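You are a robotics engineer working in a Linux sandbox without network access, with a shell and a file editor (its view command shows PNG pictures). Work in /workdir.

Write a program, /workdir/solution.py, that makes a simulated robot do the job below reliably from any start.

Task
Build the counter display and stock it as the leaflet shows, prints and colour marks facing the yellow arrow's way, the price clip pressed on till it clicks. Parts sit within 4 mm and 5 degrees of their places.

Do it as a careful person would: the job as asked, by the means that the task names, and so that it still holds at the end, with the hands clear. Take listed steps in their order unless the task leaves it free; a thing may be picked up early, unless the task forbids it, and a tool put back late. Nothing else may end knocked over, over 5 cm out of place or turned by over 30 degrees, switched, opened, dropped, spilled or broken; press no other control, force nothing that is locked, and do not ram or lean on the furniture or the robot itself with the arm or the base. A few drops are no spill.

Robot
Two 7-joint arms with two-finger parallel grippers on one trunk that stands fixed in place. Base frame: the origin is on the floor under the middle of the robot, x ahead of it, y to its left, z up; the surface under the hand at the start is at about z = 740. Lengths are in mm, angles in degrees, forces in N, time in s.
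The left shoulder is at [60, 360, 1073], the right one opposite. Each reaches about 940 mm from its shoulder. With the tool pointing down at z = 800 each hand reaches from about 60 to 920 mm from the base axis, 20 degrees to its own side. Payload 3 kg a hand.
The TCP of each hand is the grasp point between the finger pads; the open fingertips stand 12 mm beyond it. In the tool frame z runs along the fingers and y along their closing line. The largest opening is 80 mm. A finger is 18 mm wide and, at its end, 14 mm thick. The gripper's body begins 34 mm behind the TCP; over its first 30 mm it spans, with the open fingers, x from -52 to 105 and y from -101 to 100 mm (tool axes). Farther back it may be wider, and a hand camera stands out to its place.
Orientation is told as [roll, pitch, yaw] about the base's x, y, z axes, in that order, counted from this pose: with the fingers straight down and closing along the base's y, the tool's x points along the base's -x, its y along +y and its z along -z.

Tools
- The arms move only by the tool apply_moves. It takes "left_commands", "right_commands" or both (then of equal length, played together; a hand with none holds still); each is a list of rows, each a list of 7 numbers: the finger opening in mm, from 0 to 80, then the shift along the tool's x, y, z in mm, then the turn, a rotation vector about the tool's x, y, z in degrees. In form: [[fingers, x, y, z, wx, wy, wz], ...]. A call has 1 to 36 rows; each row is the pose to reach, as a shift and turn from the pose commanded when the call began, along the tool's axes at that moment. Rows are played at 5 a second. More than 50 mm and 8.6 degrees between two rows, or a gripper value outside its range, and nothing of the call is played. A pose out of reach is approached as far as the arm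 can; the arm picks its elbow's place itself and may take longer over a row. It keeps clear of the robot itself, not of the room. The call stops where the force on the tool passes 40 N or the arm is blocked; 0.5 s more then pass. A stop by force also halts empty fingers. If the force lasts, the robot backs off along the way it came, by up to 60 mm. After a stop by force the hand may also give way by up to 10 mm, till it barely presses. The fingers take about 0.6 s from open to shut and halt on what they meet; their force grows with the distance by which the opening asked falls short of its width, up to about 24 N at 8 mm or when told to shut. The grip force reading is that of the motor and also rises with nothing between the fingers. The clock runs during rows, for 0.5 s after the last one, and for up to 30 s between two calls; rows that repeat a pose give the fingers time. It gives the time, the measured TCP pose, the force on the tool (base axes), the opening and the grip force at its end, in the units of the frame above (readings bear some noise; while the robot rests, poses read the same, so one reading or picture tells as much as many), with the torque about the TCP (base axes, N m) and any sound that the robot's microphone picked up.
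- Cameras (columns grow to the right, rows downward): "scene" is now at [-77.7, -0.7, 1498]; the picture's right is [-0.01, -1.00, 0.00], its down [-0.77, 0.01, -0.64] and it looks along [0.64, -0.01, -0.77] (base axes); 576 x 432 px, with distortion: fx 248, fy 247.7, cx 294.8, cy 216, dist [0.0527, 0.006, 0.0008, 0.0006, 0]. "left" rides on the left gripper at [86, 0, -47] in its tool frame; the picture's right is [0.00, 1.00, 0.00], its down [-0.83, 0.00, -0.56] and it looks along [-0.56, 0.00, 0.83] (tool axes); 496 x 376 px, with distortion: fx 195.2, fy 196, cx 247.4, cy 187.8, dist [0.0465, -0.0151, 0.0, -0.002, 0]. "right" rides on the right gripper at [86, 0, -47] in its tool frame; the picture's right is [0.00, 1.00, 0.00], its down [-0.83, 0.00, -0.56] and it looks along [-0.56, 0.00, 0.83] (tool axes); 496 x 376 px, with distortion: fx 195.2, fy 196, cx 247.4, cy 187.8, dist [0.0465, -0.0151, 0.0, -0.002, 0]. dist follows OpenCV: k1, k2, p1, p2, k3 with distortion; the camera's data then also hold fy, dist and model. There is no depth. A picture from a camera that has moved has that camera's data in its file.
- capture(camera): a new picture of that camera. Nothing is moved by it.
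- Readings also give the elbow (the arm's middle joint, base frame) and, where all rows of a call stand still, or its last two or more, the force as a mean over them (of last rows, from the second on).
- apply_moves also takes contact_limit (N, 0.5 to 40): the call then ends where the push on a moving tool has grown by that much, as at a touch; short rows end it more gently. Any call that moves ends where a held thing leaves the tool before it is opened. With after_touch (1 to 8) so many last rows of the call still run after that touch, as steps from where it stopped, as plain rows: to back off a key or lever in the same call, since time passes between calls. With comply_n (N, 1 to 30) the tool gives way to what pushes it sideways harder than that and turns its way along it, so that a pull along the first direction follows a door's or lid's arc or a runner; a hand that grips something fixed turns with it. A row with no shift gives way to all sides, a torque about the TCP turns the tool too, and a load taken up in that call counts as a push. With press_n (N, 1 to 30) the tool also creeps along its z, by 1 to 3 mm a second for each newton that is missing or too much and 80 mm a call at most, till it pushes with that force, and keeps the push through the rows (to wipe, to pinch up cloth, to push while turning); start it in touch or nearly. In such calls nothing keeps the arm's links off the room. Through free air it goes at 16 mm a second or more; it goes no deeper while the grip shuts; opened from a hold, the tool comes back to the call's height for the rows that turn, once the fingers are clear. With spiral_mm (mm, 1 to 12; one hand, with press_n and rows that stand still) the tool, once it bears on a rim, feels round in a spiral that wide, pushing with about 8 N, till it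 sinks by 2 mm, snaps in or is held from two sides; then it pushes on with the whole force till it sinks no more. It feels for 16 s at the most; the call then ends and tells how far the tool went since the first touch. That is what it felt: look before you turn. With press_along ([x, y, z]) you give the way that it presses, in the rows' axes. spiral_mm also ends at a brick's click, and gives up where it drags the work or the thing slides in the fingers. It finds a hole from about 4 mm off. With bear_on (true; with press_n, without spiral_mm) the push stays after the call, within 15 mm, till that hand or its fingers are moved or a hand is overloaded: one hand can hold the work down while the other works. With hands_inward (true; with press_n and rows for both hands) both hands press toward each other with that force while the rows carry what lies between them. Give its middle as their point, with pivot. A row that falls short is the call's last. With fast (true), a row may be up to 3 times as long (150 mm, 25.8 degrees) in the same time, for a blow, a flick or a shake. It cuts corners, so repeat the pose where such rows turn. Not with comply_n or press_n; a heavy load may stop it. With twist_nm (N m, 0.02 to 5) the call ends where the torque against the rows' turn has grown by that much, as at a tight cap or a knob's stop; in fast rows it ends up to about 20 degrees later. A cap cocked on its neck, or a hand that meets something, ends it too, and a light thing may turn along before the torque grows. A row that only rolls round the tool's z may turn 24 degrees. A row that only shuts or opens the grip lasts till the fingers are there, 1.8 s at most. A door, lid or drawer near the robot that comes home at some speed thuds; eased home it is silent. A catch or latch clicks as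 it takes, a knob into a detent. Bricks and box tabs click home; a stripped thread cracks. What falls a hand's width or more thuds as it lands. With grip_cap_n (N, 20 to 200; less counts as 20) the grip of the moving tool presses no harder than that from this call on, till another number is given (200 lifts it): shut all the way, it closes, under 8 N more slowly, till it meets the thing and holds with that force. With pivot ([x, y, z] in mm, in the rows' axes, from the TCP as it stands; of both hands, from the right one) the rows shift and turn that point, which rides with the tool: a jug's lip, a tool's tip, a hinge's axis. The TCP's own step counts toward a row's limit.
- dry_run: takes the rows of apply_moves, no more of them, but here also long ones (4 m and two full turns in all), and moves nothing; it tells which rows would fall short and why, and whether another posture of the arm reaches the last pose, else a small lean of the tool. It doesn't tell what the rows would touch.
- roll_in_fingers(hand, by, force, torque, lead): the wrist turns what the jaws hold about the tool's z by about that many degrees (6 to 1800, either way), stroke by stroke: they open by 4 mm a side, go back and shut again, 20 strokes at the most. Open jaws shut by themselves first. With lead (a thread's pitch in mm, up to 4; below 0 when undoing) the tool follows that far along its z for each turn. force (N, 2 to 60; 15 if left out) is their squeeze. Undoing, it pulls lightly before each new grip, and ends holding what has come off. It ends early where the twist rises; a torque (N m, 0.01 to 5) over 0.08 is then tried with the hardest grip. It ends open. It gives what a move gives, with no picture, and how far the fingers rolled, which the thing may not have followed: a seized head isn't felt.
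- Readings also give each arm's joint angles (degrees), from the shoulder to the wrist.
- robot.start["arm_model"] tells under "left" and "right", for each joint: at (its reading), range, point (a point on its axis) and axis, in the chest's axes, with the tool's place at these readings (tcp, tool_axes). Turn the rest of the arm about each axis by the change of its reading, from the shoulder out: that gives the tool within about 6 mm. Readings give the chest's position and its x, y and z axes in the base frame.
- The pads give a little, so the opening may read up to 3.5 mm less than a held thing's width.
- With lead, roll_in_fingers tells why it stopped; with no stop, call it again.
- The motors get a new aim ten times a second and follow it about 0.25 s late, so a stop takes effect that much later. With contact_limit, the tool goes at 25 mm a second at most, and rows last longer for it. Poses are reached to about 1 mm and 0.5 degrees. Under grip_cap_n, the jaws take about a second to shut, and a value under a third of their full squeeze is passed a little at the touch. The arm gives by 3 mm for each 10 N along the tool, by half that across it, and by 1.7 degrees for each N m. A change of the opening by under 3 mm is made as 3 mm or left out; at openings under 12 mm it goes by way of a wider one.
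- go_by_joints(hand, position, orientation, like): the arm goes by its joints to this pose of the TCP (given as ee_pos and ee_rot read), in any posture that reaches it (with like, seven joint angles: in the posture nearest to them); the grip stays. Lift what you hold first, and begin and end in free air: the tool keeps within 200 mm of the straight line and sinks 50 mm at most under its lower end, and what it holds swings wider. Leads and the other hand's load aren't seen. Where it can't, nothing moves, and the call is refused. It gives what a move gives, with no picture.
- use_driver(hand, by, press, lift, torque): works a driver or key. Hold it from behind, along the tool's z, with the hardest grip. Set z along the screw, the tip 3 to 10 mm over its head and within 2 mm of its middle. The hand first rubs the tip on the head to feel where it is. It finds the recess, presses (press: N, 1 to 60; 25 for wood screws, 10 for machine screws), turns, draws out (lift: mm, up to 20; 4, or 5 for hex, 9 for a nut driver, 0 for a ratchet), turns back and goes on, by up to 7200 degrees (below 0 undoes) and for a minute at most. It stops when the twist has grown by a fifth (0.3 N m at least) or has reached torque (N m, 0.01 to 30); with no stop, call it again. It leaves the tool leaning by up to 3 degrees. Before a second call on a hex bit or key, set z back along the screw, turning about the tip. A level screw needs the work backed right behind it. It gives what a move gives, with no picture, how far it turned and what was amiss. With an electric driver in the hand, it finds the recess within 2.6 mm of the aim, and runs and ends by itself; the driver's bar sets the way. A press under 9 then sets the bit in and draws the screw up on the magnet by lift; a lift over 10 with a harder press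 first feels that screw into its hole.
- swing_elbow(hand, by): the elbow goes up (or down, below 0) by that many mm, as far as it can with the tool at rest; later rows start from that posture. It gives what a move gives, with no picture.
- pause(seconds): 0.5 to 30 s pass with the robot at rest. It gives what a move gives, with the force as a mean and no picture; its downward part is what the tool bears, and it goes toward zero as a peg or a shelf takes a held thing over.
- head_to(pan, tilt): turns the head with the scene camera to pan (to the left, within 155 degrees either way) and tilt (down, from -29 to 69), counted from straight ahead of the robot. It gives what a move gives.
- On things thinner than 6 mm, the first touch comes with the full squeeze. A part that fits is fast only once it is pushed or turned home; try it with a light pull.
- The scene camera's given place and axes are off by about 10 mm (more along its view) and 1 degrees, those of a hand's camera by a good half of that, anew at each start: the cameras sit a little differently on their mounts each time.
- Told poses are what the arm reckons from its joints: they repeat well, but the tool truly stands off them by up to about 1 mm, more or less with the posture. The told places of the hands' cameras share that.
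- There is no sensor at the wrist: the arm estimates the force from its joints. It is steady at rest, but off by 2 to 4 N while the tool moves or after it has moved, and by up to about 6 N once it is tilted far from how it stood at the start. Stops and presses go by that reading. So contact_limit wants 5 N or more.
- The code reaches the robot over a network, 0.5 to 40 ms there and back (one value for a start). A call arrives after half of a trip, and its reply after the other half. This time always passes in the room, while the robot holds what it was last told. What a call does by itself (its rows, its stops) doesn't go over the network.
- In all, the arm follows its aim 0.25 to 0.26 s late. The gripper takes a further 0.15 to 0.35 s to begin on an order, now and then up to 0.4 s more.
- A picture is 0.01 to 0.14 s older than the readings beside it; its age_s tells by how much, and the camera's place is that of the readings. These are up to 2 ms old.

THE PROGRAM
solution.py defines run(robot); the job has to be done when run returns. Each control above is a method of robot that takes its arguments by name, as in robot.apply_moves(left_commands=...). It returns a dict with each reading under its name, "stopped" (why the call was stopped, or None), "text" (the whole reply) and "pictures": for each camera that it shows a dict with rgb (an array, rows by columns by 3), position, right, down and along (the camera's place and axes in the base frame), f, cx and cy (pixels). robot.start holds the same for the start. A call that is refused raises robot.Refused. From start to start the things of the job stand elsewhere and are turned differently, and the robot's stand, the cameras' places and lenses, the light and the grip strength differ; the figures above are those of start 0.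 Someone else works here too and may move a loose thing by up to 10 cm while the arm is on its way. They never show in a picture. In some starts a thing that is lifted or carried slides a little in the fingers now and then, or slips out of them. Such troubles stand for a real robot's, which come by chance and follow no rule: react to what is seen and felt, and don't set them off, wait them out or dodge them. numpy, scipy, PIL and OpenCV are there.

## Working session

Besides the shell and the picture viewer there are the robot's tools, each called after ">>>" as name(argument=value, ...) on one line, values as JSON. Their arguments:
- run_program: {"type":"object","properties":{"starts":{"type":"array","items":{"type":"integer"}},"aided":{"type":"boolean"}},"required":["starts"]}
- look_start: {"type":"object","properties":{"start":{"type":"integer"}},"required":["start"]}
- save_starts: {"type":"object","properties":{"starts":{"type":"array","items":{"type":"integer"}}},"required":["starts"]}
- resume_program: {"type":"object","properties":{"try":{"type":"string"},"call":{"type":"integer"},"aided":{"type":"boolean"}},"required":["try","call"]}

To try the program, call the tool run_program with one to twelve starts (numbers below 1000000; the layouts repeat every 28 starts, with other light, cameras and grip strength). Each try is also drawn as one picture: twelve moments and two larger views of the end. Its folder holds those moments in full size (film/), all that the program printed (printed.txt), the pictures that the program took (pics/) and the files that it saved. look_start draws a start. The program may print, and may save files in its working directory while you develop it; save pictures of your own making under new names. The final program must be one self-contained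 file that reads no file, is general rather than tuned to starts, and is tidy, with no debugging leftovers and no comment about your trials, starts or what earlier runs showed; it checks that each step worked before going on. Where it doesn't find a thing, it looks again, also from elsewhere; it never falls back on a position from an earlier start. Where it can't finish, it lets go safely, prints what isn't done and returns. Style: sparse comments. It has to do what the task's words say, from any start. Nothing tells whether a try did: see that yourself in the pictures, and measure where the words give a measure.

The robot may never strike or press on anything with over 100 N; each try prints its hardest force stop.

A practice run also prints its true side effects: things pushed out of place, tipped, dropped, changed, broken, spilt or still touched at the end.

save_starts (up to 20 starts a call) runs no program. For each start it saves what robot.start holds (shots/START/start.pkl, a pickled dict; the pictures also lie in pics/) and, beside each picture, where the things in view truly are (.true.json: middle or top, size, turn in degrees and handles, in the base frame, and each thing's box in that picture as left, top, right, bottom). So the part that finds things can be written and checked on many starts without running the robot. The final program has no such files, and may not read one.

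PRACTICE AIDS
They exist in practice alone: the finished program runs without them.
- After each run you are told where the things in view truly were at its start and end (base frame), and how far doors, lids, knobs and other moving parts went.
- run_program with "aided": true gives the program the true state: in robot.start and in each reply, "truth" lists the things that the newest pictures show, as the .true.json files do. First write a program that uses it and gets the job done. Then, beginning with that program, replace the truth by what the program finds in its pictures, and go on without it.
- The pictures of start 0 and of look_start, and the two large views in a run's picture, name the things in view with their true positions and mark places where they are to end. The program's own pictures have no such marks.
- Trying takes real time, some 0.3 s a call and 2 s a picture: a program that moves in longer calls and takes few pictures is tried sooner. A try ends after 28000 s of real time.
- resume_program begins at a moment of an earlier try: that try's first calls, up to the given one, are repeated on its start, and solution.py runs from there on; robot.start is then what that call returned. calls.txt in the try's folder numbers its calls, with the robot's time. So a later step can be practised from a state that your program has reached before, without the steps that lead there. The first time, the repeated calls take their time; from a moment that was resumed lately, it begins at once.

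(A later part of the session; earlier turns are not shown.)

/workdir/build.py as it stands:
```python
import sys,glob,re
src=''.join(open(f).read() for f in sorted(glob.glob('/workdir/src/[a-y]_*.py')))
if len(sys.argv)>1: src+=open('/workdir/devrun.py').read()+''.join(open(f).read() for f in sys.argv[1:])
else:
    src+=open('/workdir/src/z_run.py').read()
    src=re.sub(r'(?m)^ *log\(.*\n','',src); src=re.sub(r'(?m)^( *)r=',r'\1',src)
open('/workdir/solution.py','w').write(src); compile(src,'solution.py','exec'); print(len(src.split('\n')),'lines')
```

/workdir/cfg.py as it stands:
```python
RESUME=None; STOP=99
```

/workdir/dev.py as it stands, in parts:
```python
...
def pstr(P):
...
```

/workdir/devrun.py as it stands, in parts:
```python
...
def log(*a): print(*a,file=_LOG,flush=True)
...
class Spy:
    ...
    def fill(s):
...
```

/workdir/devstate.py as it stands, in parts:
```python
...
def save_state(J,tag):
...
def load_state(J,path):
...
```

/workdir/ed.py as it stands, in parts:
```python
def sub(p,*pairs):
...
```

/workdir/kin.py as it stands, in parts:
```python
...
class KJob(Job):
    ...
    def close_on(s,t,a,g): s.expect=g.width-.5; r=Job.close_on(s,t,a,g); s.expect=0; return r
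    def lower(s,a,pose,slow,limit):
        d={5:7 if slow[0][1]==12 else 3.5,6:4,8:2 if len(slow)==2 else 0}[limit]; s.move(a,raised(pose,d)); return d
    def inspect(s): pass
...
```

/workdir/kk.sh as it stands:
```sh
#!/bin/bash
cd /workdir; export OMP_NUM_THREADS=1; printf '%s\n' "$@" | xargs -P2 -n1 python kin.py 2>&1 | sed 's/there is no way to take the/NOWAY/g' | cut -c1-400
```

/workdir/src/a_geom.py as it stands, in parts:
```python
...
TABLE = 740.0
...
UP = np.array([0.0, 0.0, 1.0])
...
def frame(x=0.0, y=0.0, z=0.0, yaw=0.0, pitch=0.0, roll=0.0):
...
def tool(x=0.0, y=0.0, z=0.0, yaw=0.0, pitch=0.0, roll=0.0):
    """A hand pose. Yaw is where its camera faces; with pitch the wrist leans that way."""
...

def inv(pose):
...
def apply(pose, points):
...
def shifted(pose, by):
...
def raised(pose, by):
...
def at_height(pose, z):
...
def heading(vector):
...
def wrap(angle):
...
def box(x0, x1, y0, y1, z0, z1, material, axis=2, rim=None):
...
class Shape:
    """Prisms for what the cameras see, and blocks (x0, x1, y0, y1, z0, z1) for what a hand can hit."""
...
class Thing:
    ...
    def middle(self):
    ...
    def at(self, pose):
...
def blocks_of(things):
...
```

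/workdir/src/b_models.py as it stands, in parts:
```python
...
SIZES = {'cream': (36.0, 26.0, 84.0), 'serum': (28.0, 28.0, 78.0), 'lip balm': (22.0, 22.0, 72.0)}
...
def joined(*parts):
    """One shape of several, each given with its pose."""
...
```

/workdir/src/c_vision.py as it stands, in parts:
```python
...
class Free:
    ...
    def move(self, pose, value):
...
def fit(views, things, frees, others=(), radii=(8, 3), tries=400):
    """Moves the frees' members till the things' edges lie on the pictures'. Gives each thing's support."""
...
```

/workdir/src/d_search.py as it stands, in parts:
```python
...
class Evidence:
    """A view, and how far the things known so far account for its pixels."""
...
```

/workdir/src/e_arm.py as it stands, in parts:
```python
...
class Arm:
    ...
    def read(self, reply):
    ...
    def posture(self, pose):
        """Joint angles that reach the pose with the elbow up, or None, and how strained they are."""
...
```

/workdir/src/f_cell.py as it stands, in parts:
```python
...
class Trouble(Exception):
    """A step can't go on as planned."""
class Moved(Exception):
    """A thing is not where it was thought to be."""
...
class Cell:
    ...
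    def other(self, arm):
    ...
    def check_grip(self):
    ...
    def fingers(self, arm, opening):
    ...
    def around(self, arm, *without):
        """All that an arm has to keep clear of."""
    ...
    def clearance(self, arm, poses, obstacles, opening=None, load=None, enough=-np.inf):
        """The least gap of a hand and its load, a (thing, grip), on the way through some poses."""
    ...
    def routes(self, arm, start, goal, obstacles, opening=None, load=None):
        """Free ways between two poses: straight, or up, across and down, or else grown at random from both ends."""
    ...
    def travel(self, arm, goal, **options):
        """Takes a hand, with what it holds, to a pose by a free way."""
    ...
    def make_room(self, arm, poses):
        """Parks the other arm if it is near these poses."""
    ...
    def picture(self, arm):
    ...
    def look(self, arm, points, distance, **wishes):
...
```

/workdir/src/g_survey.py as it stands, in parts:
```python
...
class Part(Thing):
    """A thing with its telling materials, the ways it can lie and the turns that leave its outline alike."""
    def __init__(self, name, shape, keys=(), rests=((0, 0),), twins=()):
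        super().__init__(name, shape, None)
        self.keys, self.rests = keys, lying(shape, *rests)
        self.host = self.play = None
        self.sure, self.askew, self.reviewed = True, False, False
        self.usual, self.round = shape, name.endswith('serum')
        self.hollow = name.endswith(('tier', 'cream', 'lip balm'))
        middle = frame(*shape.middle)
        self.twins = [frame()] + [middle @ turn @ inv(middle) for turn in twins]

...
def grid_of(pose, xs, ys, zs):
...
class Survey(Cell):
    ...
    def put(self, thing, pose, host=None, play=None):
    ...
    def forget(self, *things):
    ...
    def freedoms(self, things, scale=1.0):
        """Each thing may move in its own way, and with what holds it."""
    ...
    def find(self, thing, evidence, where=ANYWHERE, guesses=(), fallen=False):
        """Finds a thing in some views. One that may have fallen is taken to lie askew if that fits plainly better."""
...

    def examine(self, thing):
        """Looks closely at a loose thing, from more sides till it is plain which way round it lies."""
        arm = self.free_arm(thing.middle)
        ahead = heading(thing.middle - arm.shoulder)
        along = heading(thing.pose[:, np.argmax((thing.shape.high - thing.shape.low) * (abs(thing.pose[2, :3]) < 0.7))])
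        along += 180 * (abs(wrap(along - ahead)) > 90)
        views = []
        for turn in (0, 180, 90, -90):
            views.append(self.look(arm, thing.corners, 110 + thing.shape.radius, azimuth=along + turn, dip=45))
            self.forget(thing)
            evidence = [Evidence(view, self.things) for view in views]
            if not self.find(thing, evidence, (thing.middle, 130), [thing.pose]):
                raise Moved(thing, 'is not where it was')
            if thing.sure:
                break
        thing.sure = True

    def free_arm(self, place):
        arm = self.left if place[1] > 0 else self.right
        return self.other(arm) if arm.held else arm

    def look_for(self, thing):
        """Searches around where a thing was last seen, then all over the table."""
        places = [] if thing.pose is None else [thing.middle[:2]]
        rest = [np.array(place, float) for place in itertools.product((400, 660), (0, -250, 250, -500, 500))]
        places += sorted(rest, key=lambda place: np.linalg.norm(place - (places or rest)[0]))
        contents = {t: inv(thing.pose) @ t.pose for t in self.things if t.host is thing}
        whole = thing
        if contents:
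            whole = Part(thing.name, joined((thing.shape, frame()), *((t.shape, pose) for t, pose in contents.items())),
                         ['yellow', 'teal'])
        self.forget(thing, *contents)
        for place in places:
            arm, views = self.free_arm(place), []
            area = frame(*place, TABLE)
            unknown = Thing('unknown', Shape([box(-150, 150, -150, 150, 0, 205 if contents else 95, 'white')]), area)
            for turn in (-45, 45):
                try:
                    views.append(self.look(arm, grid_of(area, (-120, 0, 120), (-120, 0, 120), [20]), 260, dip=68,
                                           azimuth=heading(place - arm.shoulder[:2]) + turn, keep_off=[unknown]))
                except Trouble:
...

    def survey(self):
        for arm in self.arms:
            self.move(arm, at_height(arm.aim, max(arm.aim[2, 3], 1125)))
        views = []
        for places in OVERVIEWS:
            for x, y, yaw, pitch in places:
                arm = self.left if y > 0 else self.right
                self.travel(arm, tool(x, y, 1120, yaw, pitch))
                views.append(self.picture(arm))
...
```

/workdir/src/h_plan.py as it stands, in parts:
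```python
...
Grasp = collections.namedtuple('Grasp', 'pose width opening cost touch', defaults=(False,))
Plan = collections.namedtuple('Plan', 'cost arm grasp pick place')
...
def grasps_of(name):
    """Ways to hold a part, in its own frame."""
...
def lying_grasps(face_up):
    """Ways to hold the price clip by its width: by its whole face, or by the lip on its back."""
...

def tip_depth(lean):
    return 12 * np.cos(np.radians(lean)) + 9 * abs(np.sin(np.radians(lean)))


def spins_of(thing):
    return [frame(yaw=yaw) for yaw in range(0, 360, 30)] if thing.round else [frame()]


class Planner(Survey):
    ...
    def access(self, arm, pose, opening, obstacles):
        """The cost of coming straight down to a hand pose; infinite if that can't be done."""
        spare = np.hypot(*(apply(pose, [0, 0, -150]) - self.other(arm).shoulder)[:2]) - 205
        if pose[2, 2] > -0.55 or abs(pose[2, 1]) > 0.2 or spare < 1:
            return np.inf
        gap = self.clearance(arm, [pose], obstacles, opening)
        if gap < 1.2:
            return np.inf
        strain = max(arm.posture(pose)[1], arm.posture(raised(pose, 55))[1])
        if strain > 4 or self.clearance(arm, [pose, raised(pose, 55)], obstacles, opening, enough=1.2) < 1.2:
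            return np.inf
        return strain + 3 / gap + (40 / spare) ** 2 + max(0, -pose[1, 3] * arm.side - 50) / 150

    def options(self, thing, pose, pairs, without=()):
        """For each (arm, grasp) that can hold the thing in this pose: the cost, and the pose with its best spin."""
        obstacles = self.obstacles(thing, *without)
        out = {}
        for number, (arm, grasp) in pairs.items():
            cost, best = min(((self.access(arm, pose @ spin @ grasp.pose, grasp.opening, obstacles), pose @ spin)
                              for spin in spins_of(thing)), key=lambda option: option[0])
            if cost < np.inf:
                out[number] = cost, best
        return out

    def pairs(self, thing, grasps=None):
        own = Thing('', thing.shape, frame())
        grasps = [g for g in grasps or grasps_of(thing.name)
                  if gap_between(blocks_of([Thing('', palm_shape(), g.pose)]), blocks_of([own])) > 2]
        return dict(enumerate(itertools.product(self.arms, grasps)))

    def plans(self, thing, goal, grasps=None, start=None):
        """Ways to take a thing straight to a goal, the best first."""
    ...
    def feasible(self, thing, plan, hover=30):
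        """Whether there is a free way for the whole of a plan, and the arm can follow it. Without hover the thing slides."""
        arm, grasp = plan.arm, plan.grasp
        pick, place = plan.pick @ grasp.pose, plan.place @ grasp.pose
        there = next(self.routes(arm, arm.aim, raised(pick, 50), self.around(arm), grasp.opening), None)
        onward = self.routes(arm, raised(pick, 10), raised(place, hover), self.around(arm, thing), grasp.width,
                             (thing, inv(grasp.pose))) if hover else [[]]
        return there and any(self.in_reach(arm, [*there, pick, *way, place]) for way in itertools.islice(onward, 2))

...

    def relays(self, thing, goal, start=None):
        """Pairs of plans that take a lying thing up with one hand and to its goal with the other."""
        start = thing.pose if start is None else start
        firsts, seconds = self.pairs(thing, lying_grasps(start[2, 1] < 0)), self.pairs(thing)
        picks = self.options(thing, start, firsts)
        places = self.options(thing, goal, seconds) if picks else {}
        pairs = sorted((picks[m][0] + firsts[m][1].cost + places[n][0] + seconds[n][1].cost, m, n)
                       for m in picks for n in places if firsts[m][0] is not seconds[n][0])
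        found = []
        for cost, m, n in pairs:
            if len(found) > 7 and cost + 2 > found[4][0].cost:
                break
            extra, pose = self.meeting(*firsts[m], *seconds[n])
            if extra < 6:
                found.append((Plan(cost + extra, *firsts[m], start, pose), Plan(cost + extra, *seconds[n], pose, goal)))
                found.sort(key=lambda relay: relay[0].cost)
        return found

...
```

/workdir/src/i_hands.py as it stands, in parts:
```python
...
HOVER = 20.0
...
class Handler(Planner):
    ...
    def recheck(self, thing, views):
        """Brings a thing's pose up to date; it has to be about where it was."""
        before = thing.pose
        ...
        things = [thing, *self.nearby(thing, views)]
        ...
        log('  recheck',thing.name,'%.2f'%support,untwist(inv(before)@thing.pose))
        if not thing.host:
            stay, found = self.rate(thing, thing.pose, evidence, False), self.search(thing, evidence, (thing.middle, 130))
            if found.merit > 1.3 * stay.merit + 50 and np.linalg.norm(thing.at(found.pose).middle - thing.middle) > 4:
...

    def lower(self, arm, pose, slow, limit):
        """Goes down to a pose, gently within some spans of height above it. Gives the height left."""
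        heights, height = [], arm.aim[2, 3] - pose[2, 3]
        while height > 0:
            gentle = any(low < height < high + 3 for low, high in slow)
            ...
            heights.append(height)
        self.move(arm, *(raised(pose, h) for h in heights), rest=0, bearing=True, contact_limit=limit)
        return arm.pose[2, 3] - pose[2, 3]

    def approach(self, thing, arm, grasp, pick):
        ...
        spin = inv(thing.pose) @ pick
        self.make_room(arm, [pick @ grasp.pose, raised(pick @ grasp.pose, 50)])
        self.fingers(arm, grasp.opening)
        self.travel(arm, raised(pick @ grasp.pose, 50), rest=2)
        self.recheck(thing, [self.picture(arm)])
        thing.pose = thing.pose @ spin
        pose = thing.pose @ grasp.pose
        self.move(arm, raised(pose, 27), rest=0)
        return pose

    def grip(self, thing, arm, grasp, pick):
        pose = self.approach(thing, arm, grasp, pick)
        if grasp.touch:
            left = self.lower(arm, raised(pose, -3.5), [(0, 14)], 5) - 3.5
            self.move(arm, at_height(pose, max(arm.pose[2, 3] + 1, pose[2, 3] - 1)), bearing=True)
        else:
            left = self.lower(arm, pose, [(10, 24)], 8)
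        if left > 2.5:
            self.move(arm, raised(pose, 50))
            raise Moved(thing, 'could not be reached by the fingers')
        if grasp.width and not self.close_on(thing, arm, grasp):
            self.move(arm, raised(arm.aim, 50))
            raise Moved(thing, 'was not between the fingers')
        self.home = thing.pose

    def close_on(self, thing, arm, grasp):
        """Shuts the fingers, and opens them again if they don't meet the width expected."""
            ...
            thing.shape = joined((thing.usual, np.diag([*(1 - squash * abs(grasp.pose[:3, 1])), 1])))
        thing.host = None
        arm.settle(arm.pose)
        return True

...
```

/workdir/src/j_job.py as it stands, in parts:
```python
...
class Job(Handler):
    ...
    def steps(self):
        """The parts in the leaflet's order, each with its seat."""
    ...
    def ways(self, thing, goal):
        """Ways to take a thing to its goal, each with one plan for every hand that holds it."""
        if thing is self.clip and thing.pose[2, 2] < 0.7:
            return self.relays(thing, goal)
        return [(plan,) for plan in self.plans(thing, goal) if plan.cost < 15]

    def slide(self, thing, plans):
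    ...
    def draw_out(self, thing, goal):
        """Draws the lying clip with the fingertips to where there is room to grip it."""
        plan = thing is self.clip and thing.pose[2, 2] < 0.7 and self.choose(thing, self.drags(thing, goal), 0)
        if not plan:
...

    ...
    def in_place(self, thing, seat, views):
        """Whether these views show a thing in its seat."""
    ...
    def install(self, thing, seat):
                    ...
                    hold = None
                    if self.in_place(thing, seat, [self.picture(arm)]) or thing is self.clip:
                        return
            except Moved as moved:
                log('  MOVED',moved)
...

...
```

View /workdir/v/a.png

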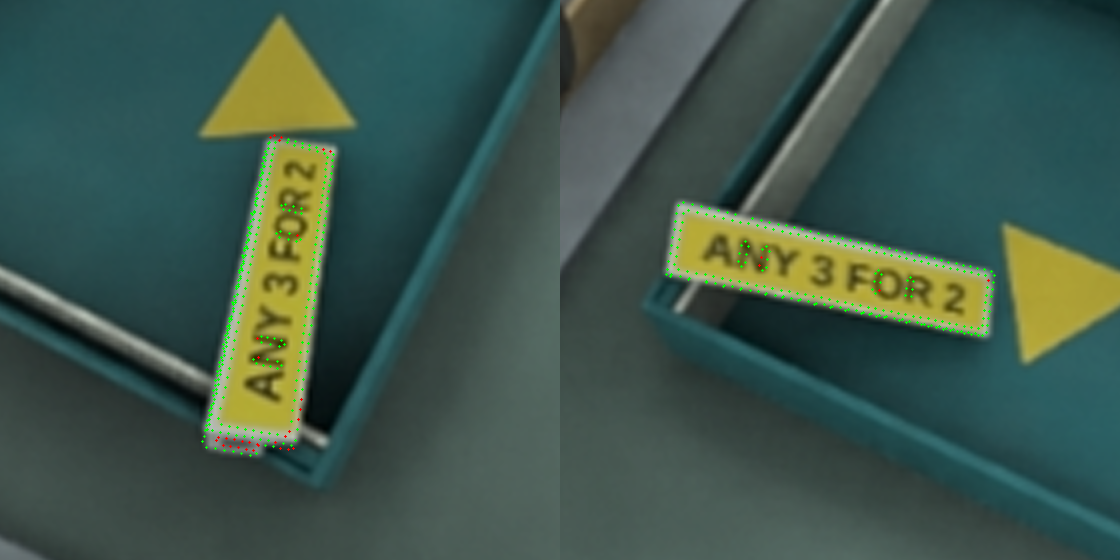

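```bash
cd /workdir && python - <<'E'
from ed import sub
sub('src/h_plan.py',
("def tip_depth(lean):",'''def handles_of(name):
    """Blocks of a part that the fingers can span, each with the axis along which they close."""
    if name.endswith('wing'):
        return [((-2, 2, 54.1, 72.9, 140, 168), 1), ((-2, 2, -29.5, -9.5, 0, 98), 0), ((-2, 2, -93, 94, 0, 36), 0),
                ((-2, 2, -8, 4, 0, 72), 2), ((-2, 2, 19.5, 39.5, 110, 129), 1), ((-2, 2, -29.5, -9.5, 74, 93), 1),
                ((-2, 2, -58, -45, 0, 36), 2), ((-2, 2, 54.1, 72.9, 40, 200), 0)]
    if name in ('header', 'brace'):
        edges = ((-95, 95, -2, 2, 0, 56), 2) if name == 'brace' else ((87, 123, -2, 2, 93, 105), 0)
        return [((-123, 123, -2, 2, 0, 100 if name == 'header' else 56), 1), edges]
    if name == 'topper':
        return [((-27.8, 27.8, -5.4, -2.4, -4, 4), 0), ((-4, 4, -5.4, -2.4, -27.8, 27.8), 2),
                ((-10, 10, 0, 5.5, -25, -2), 0), ((-22, 22, -5.4, -2.4, 2, 22), 1)]
    if name == 'clip':
        return [((-55, 55, -5.3, -2.2, -23, 0), 2), ((-55, 55, 2.2, 5.3, -14.5, 0), 2), ((-55, 55, -5.3, 5.3, -14.5, 0), 1)]
    if name.endswith('tier'):
        return [((-105, 105, -23, 23, 0, 26), axis) for axis in (1, 2)]
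    width, depth, height = np.multiply(SIZES[name.split(' ', 1)[1]], [0.5, 0.5, 1])
    if name.endswith('serum'):
        return [((-4, 4, -13.8, 13.8, 0, 52), 1)]
    return [((-width, width, -depth, depth, 0, height), axis) for axis in (0, 1)]


def way_up(pose):
    """The steepest way out of a grasp that keeps the fingers beside what they span."""
    way = UP - pose[2, 1] * pose[:3, 1]
    return way / np.linalg.norm(way)


def tip_depth(lean):'''),
("abs(pose[2, 1]) > 0.2 or spare < 1:","abs(pose[2, 1]) > 0.65 or spare < 1:"),
("""        strain = max(arm.posture(pose)[1], arm.posture(raised(pose, 55))[1])
        if strain > 4 or self.clearance(arm, [pose, raised(pose, 55)], obstacles, opening, enough=1.2) < 1.2:
            return np.inf
        return strain + 3 / gap + (40 / spare) ** 2 + max(0, -pose[1, 3] * arm.side - 50) / 150
""","""        over = shifted(pose, 55 * way_up(pose))
        strain = max(arm.posture(pose)[1], arm.posture(over)[1])
        if strain > 4 or self.clearance(arm, [pose, over], obstacles, opening, enough=1.2) < 1.2:
            return np.inf
        return strain + 3 / gap + (40 / spare) ** 2 + max(0, -pose[1, 3] * arm.side - 50) / 150 + 8 * abs(pose[2, 1])
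"""),
('"""The cost of coming straight down to a hand pose;','"""The cost of coming down to a hand pose;'),
("""            cost, best = min(((self.access(arm, pose @ spin @ grasp.pose, grasp.opening, obstacles), pose @ spin)
                              for spin in spins_of(thing)), key=lambda option: option[0])
""","""            cost, best = min(((self.access(arm, pose @ spin @ grasp.pose, grasp.opening, obstacles), pose @ spin)
                              for spin in spins_of(thing, pose)), key=lambda option: option[0])
"""),
("""def spins_of(thing):
    return [frame(yaw=yaw) for yaw in range(0, 360, 30)] if thing.round else [frame()]
""","""def spins_of(thing, pose):
    \"\"\"The turns about its own axis that make no difference to a thing, as far as they keep its y level.\"\"\"
    if not thing.round:
        return [frame()]
    return [frame(yaw=heading(pose[2, :2]) + yaw) for yaw in range(0, 360, 30 if abs(pose[2, 2]) > 0.99 else 180)]
"""),
("        there = next(self.routes(arm, arm.aim, raised(pick, 50), self.around(arm), grasp.opening), None)",
 "        there = next(self.routes(arm, arm.aim, shifted(pick, 50 * way_up(pick)), self.around(arm), grasp.opening), None)"),
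("    def relays(self, thing, goal, start=None):",'''    def any_grasps(self, thing, pose):
        """Ways to hold a thing from above however it lies, each as deep as there is room for the fingers."""
        obstacles, grasps = blocks_of([self.bench, *(t.at(pose) if t is thing else t for t in self.things)]), []
        for block, axis in handles_of(thing.name):
            low, high = np.reshape(block, (3, 2)).T
            size, closing = high - low, pose[:3, axis]
            if abs(closing[2]) > 0.6:
                continue
            spots = [[(a + b) / 2] if i == axis or b - a < 30 else np.linspace(a + 10, b - 10, int(b - a) // 32 + 2)
                     for i, (a, b) in enumerate(zip(low, high))]
            opening = min(80, size[axis] + 11)
            for spot, side, lean in itertools.product(itertools.product(*spots), (1, -1), (0, 20, -20, 40, -40)):
                turn = tool(0, 0, 0, heading(side * closing) - 90, 0, np.degrees(np.arcsin(side * closing[2])))
                hand = shifted(turn @ frame(pitch=lean), apply(pose, spot))
                reach = 12 + abs(hand[:3, 2] @ pose[:3, :3]) @ np.minimum(size / 2, 10)
                for hold in np.arange(min(reach, 18), 2, -1.5):
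                    backed = hand @ frame(0, 0, hold - reach)
                    if self.clearance(self.left, [backed], obstacles, opening) > 1.3:
                        off = np.linalg.norm(np.cross(thing.shape.middle - spot, pose[2, :3]))
                        cost = (lean / 32) ** 2 + 12 / hold + (off / 70) ** 2
                        grasps.append(Grasp(inv(pose) @ backed, size[axis], opening, cost, hold < 4.5))
                        break
        return grasps

    def relays(self, thing, goal, start=None):'''),
("""        firsts, seconds = self.pairs(thing, lying_grasps(start[2, 1] < 0)), self.pairs(thing)
        picks = self.options(thing, start, firsts)
        places = self.options(thing, goal, seconds) if picks else {}
""","""        start = start @ spins_of(thing, start)[0]
        grasps = lying_grasps(start[2, 1] < 0) if thing is self.clip and not thing.askew else self.any_grasps(thing, start)
        firsts, seconds = self.pairs(thing, grasps), self.pairs(thing, grasps_of(thing.name))
        picks = self.options(thing, start, firsts)
        places = self.options(thing, goal, seconds) if picks else {}
"""),
("        for cost, m, n in pairs:\n","        for cost, m, n in pairs[:12000]:\n"),
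("""                found.append((Plan(cost + extra, *firsts[m], start, pose), Plan(cost + extra, *seconds[n], pose, goal)))
""","""                cost += extra
                found.append((Plan(cost, *firsts[m], picks[m][1], pose), Plan(cost, *seconds[n], pose, places[n][1])))
"""),
("""        grasps = [g for g in grasps or grasps_of(thing.name)
                  if gap""","""        grasps = [g for g in (grasps_of(thing.name) if grasps is None else grasps)
                  if gap"""),
("self.pairs(thing, grasps), self.pairs(thing, grasps_of(thing.name))","self.pairs(thing, grasps), self.pairs(thing)"),
)
sub('src/i_hands.py',
("""        if not thing.host:
            stay, found""","""        reviewed, thing.reviewed = thing.reviewed, False
        if reviewed and support < 0.25:
            thing.pose = before
            return
        if not thing.host and not thing.askew:
            stay, found"""),
('''    def lower(self, arm, pose, slow, limit):
        """Goes down to a pose, gently within some spans of height above it. Gives the height left."""
        heights, height = [], arm.aim[2, 3] - pose[2, 3]
''','''    def lower(self, arm, pose, slow, limit, up=UP):
        """Goes down to a pose, gently within some spans of height above it. Gives the height left."""
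        heights, height = [], (arm.aim - pose)[:3, 3] @ up
'''),
("""        self.move(arm, *(raised(pose, h) for h in heights), rest=0, bearing=True, contact_limit=limit)
        return arm.pose[2, 3] - pose[2, 3]
""","""        self.move(arm, *(shifted(pose, h * up) for h in heights), rest=0, bearing=True, contact_limit=limit)
        return (arm.pose - pose)[:3, 3] @ up
"""),
("""        self.make_room(arm, [pick @ grasp.pose, raised(pick @ grasp.pose, 50)])
        self.fingers(arm, grasp.opening)
        self.travel(arm, raised(pick @ grasp.pose, 50), rest=2)
""","""        pose = pick @ grasp.pose
        over = shifted(pose, 50 * way_up(pose))
        self.make_room(arm, [pose, over])
        self.fingers(arm, grasp.opening)
        self.travel(arm, over, rest=2)
"""),
("        self.move(arm, raised(pose, 27), rest=0)\n","        self.move(arm, shifted(pose, 27 * way_up(pose)), rest=0)\n"),
("""        if grasp.touch:
            left = self.lower(arm, raised(pose, -3.5), [(0, 14)], 5) - 3.5
            self.move(arm, at_height(pose, max(arm.pose[2, 3] + 1, pose[2, 3] - 1)), bearing=True)
        else:
            left = self.lower(arm, pose, [(10, 24)], 8)
        if left > 2.5:
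            self.move(arm, raised(pose, 50))
            raise Moved(thing, 'could not be reached by the fingers')
        if grasp.width and not self.close_on(thing, arm, grasp):
            self.move(arm, raised(arm.aim, 50))
            raise""","""        up = way_up(pose)
        if grasp.touch:
            left = self.lower(arm, shifted(pose, -3.5 * up), [(0, 14)], 5, up) - 3.5
            self.move(arm, shifted(pose, max(left + 1, -1) * up), bearing=True)
        else:
            left = self.lower(arm, pose, [(10, 24)], 8, up)
        if left > 2.5:
            self.move(arm, shifted(pose, 50 * up))
            raise Moved(thing, 'could not be reached by the fingers')
        if grasp.width and not self.close_on(thing, arm, grasp):
            self.move(arm, shifted(pose, 50 * up))
            raise"""),
("        thing.host = None\n        arm.settle","        thing.host, thing.askew = None, False\n        arm.settle"))
s=open('src/g_survey.py').read()
i,j=s.index('    def examine('),s.index('    def survey(')
s=s[:i]+'''    def examine(self, thing):
        """Looks closely at a loose thing, from more sides till it is plain which way round it lies."""
        arm = self.free_arm(thing.middle)
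        ahead = heading(thing.middle - arm.shoulder)
        along = heading(thing.pose[:, np.argmax((thing.shape.high - thing.shape.low) * (abs(thing.pose[2, :3]) < 0.7))])
        along += 180 * (abs(wrap(along - ahead)) > 90)
        views, askew = [], thing.askew
        for turn in (0, 180, 90, -90):
            views.append(self.look(arm, thing.corners, 110 + thing.shape.radius, azimuth=along + turn, dip=45))
            if askew and len(views) < 2:
                continue
            self.forget(thing)
            evidence = [Evidence(view, self.things) for view in views]
            if not self.find(thing, evidence, (thing.middle, 130), [thing.pose], askew):
                raise Moved(thing, 'is not where it was')
            if thing.sure:
                break
        thing.sure = True

    def free_arm(self, place):
        arm = self.left if place[1] > 0 else self.right
        return self.other(arm) if arm.held else arm

    def review(self, thing):
        """Two close views of the faces of a thing that stands upright."""
        arm = self.free_arm(thing.middle)
        ahead = heading(thing.pose[:, (thing.shape.high - thing.shape.low)[:2].argmin()])
        return [self.look(arm, thing.corners, 130 + thing.shape.radius, azimuth=ahead + turn, dip=40, either=True)
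                for turn in (-30, 30)]

    def still_there(self, thing):
        """Whether a second look shows a thing in what holds it."""
        things = [thing, thing.host]
        support, _ = fit(self.review(thing), things, self.freedoms(things, 1.5), self.things, (8, 3))[thing]
        log('  still there',thing.name,'%.2f'%support)
        thing.reviewed = support > 0.35
        return thing.reviewed

    def scan(self, place, height):
        """Two views of the table around a place, from above whatever of this height may be there."""
        arm, views, area = self.free_arm(place), [], frame(*place, TABLE)
        unknown = Thing('unknown', Shape([box(-150, 150, -150, 150, 0, height, 'white')]), area)
        for turn in (-45, 45):
            try:
                views.append(self.look(arm, grid_of(area, (-120, 0, 120), (-120, 0, 120), [20]), 260, dip=68,
                                       azimuth=heading(place - arm.shoulder[:2]) + turn, keep_off=[unknown]))
            except Trouble:
                continue
        return [Evidence(view, self.things) for view in views]

    def look_for(self, thing):
        """Searches around where a thing was last seen, then all over the table. A faint likeness is tried last."""
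        if thing.host and thing in self.things and self.still_there(thing):
            return
        places = [] if thing.pose is None else [thing.middle[:2]]
        rest = [self.tray.pose[:2, 3] + shift for shift in itertools.product((-60, 200), range(-250, 751, 250))]
        places += sorted(rest, key=lambda place: np.linalg.norm(place - (places or rest)[0]))
        contents = {t: inv(thing.pose) @ t.pose for t in self.things if t.host is thing}
        whole = thing
        if contents:
            whole = Part(thing.name, joined((thing.shape, frame()), *((t.shape, pose) for t, pose in contents.items())),
                         ['yellow', 'teal'])
        self.forget(thing, *contents)
        finds = []
        for count, place in enumerate(places, 1):
            evidence = self.scan(place, 205 if contents or thing in self.wings else 110)
            if evidence and self.find(whole, evidence, (place, 230), fallen=not contents and len(evidence) > 1):
                finds.append((whole.merit, whole.pose, whole.askew))
                finds.sort(key=lambda find: find[0])
                self.forget(whole)
            while finds and (finds[-1][0] > 700 or count in (4, len(places))):
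                _, pose, askew = finds.pop()
                self.put(thing, pose)
                thing.askew = askew
                for t, within_it in contents.items():
                    self.put(t, pose @ within_it, thing, t.play)
                try:
                    return None if contents else self.examine(thing)
                except Moved:
                    continue
        raise Trouble(f'the {thing.name} is not to be seen')

'''+s[j:]
s=s.replace("        self.host = self.play = None\n","        self.host = self.play = self.merit = None\n")
open('src/g_survey.py','w').write(s)
sub('src/j_job.py',
("""        if thing is self.clip and thing.pose[2, 2] < 0.7:
            return self.relays(thing, goal)
        return [(plan,) for plan in self.plans(thing, goal) if plan.cost < 15]
""","""        ways = [(plan,) for plan in self.plans(thing, goal) if plan.cost < 15]
        return ways if ways or thing.pose[2, 2] > 0.99 else self.relays(thing, goal)
"""),
("plan = thing is self.clip and thing.pose[2, 2] < 0.7 and self","plan = thing is self.clip and not thing.askew and thing.pose[2, 2] < 0.7 and self"),
("""                    if self.in_place(thing, seat, [self.picture(arm)]) or thing is self.clip:
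                        return
""","""                    if (self.in_place(thing, seat, [self.picture(arm)]) or thing is self.clip
                            or self.in_place(thing, seat, self.review(thing))):
                        return
                    raise Moved(thing, 'is not in its place')
"""))
E
cat > xd.py <<'E'

_lift=Job.lift; _rng=np.random.default_rng(SEED); _dropped=set()
def _lift2(J,arm):
    _lift(J,arm); t=arm.held
    if t.name in _dropped or not any(t.name.endswith(d) for d in DROP): return
    _dropped.add(t.name); seat=dict(J.steps())[t]
    try: way=next(J.routes(arm,arm.aim,raised(seat.goal(),seat.depth+HOVER)@inv(arm.grip),J.around(arm),load=(t,arm.grip)))
    except StopIteration: way=[raised(arm.aim,100)]
    P=arm.steps([arm.aim,*way],15,8); k=min(len(P)-1,int(_rng.uniform(5,13))); J.move(arm,*P[:k+1],rest=0)
    log('  DROP',t.name,pstr(t.pose)); J.fingers(arm,min(80,arm.width+8)); J.fingers(arm,0); J.check_grip()
Job.lift=_lift2
def run(robot):
    J=Job(Spy(robot).fill() if RESUME else Spy(robot))
    if RESUME: load_state(J,'/workdir/runs/%s/state_%d.pkl'%RESUME); J.robot.n+=2
    else: J.survey()
    for i,(thing,seat) in enumerate(J.steps()):
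        if RESUME and i<RESUME[1]: continue
        if i>STOP: break
        save_state(J,i); log('== step',i,thing.name,'call',J.robot.n)
        try: J.install(thing,seat)
        except Exception as e:
            log('FAIL',repr(e),' < '.join('%s:%d'%(f.name,f.lineno) for f in traceback.extract_tb(e.__traceback__)[::-1])); save_state(J,100+i)
            if i in(1,2,4,5,6,16) or any(a.held for a in J.arms): break
E
python build.py cfg.py devstate.py x3.py; ./kk.sh 030_start38 030_start32 029_start13 030_start37
```

```text
2509 lines
030_start32 !!clip:NOWAY clip(fetch<install) l1!!near wing:KJob.lower() takes 5 positional arguments but 6 were given(grip<fetch<install) l0!!far wing:KJob.lower() takes 5 positional arguments but 6 were given(grip<fetch<install) Hl5!!brace:KJob.lower() takes 5 positional arguments but 6 were given(grip<slide<slide_header<<genexpr><fetch<install) r2!!lip balm tier:KJob.lower() takes 5 positional a
030_start38 r11+l5!!clip:KJob.lower() takes 5 positional arguments but 6 were given(grip<fetch<install) l1!!near wing:KJob.lower() takes 5 positional arguments but 6 were given(grip<fetch<install) l1!!far wing:KJob.lower() takes 5 positional arguments but 6 were given(grip<fetch<install) Hl11!!brace:KJob.lower() takes 5 positional arguments but 6 were given(grip<slide<slide_header<<genexpr><fetch<
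029_start13 l4+l3!!clip:KJob.lower() takes 5 positional arguments but 6 were given(grip<fetch<install) l1!!near wing:KJob.lower() takes 5 positional arguments but 6 were given(grip<fetch<install) l0!!far wing:KJob.lower() takes 5 positional arguments but 6 were given(grip<fetch<install) Hl5!!brace:KJob.lower() takes 5 positional arguments but 6 were given(grip<slide<slide_header<<genexpr><fetch<in
030_start37 Hr15!!clip:KJob.lower() takes 5 positional arguments but 6 were given(grip<slide<slide_header<<genexpr><fetch<install) l4!!near wing:KJob.lower() takes 5 positional arguments but 6 were given(grip<fetch<install) l1!!far wing:KJob.lower() takes 5 positional arguments but 6 were given(grip<fetch<install) Hl9!!brace:KJob.lower() takes 5 positional arguments but 6 were given(grip<slide<sli
```

```bash
cd /workdir && sed -i 's/def lower(s,a,pose,slow,limit):/def lower(s,a,pose,slow,limit,up=UP):/; s/s.move(a,raised(pose,d)); return d/s.move(a,shifted(pose,d*up)); return d/' kin.py && ./kk.sh 030_start38 030_start29 026_start7 030_start37; cat an.py
```

```text
030_start29 l4 l2 l1 Hl6+l5 r2 r0 r22+r1 r2 l2 l2 r4 r2 r3 l7 l3 r5+r2 l1 l2 52s
030_start38 r11+l5 l1 l1 Hl11+l9+Hl8+l5 r2 r1 r23+r2 l3 l1 l1 l3 l2 l1 l9 l5 r9+r3 l3 r4 87s
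026_start7 Hl15+r3?u l2 l0 l5 r2 r1 r23+r1 r2 l1 l2 l4 l3 !!yellow serum:notseen(look_for<fetch<install) l4+r2 l5 r6+r3 l3 l7+l3 48s
030_start37 Hr15+l6 l4 l1 l6 r2 r1 r23+r1 l3 l2 l2 r4 r2 l2 l4+r1 l4 l11 l3 l3 37s
# anomalies only
import sys,glob,re
for pre in sys.argv[1:]:
  for d in sorted(glob.glob(f'/workdir/runs/{pre}*')):
    try: L=open(d+'/log.txt').read().split('\n')
    except: print(d,'no log'); continue
    print('#####',d.split('/')[-1]); step='survey'; ev=[]; t=0
    def flush():
        if ev: print(' ',step,'|','; '.join(ev)[:420])
    for l in L:
        m=re.search(r' t(\d+) n',l)
        if m: t=m.group(1)
        if l.startswith('== step'): flush(); ev=[]; step=l[8:].replace('call ','@'); continue
        if l.startswith(('FAIL','DONE')): ev.insert(0,l[:230]+' t'+str(t))
        elif 'MOVED' in l or 'no watcher' in l or 'set down' in l or 'NOTE' in l: ev.append(l.strip())
        elif 'lowered' in l:
            if float(l.split()[-1])>2.5: ev.append('left '+l.split()[-1])
        elif l.startswith('#') and 'dry' not in l[:12]:
            if 'heard' in l and 'snap' not in l: ev.append(l.split()[0]+' '+l[l.index('heard'):][:50])
            elif re.search(r'stopped|short|blocked',l) and not re.search(r"contact_limit': [568]\}",l): ev.append(l.split()[0]+' '+l[l.rindex(']')+1:].strip()[:70])
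        elif l.startswith('  sight'):
            v=[float(x) for x in l[l.index('[')+1:l.index(']')].split()]; s=float(l[l.index(']'):].split('/')[0].split()[-1])
            if max(map(abs,v[:3]))>3 or max(map(abs,v[3:]))>3.5 or s<.35: ev.append('slid %s %.2f'%(' '.join('%.0f'%x for x in v),s))
        elif l.startswith('  recheck'):
            v=[float(x) for x in l[l.index('[')+1:l.index(']')].split()]; s=float(l[:l.index('[')].split()[-1])
            if max(map(abs,v[:3]))>3 or s<.35: ev.append('rechk %s %.2f'%(' '.join('%.0f'%x for x in v),s))
        elif l.startswith('  sits'):
            v=[float(x) for x in l[l.index('[')+1:l.index(']')].split()]
            if max(v[:3])>2.5 or max(v[3:])>3.5: ev.append('sits %s'%(' '.join('%.0f'%x for x in v)))
    flush()
```

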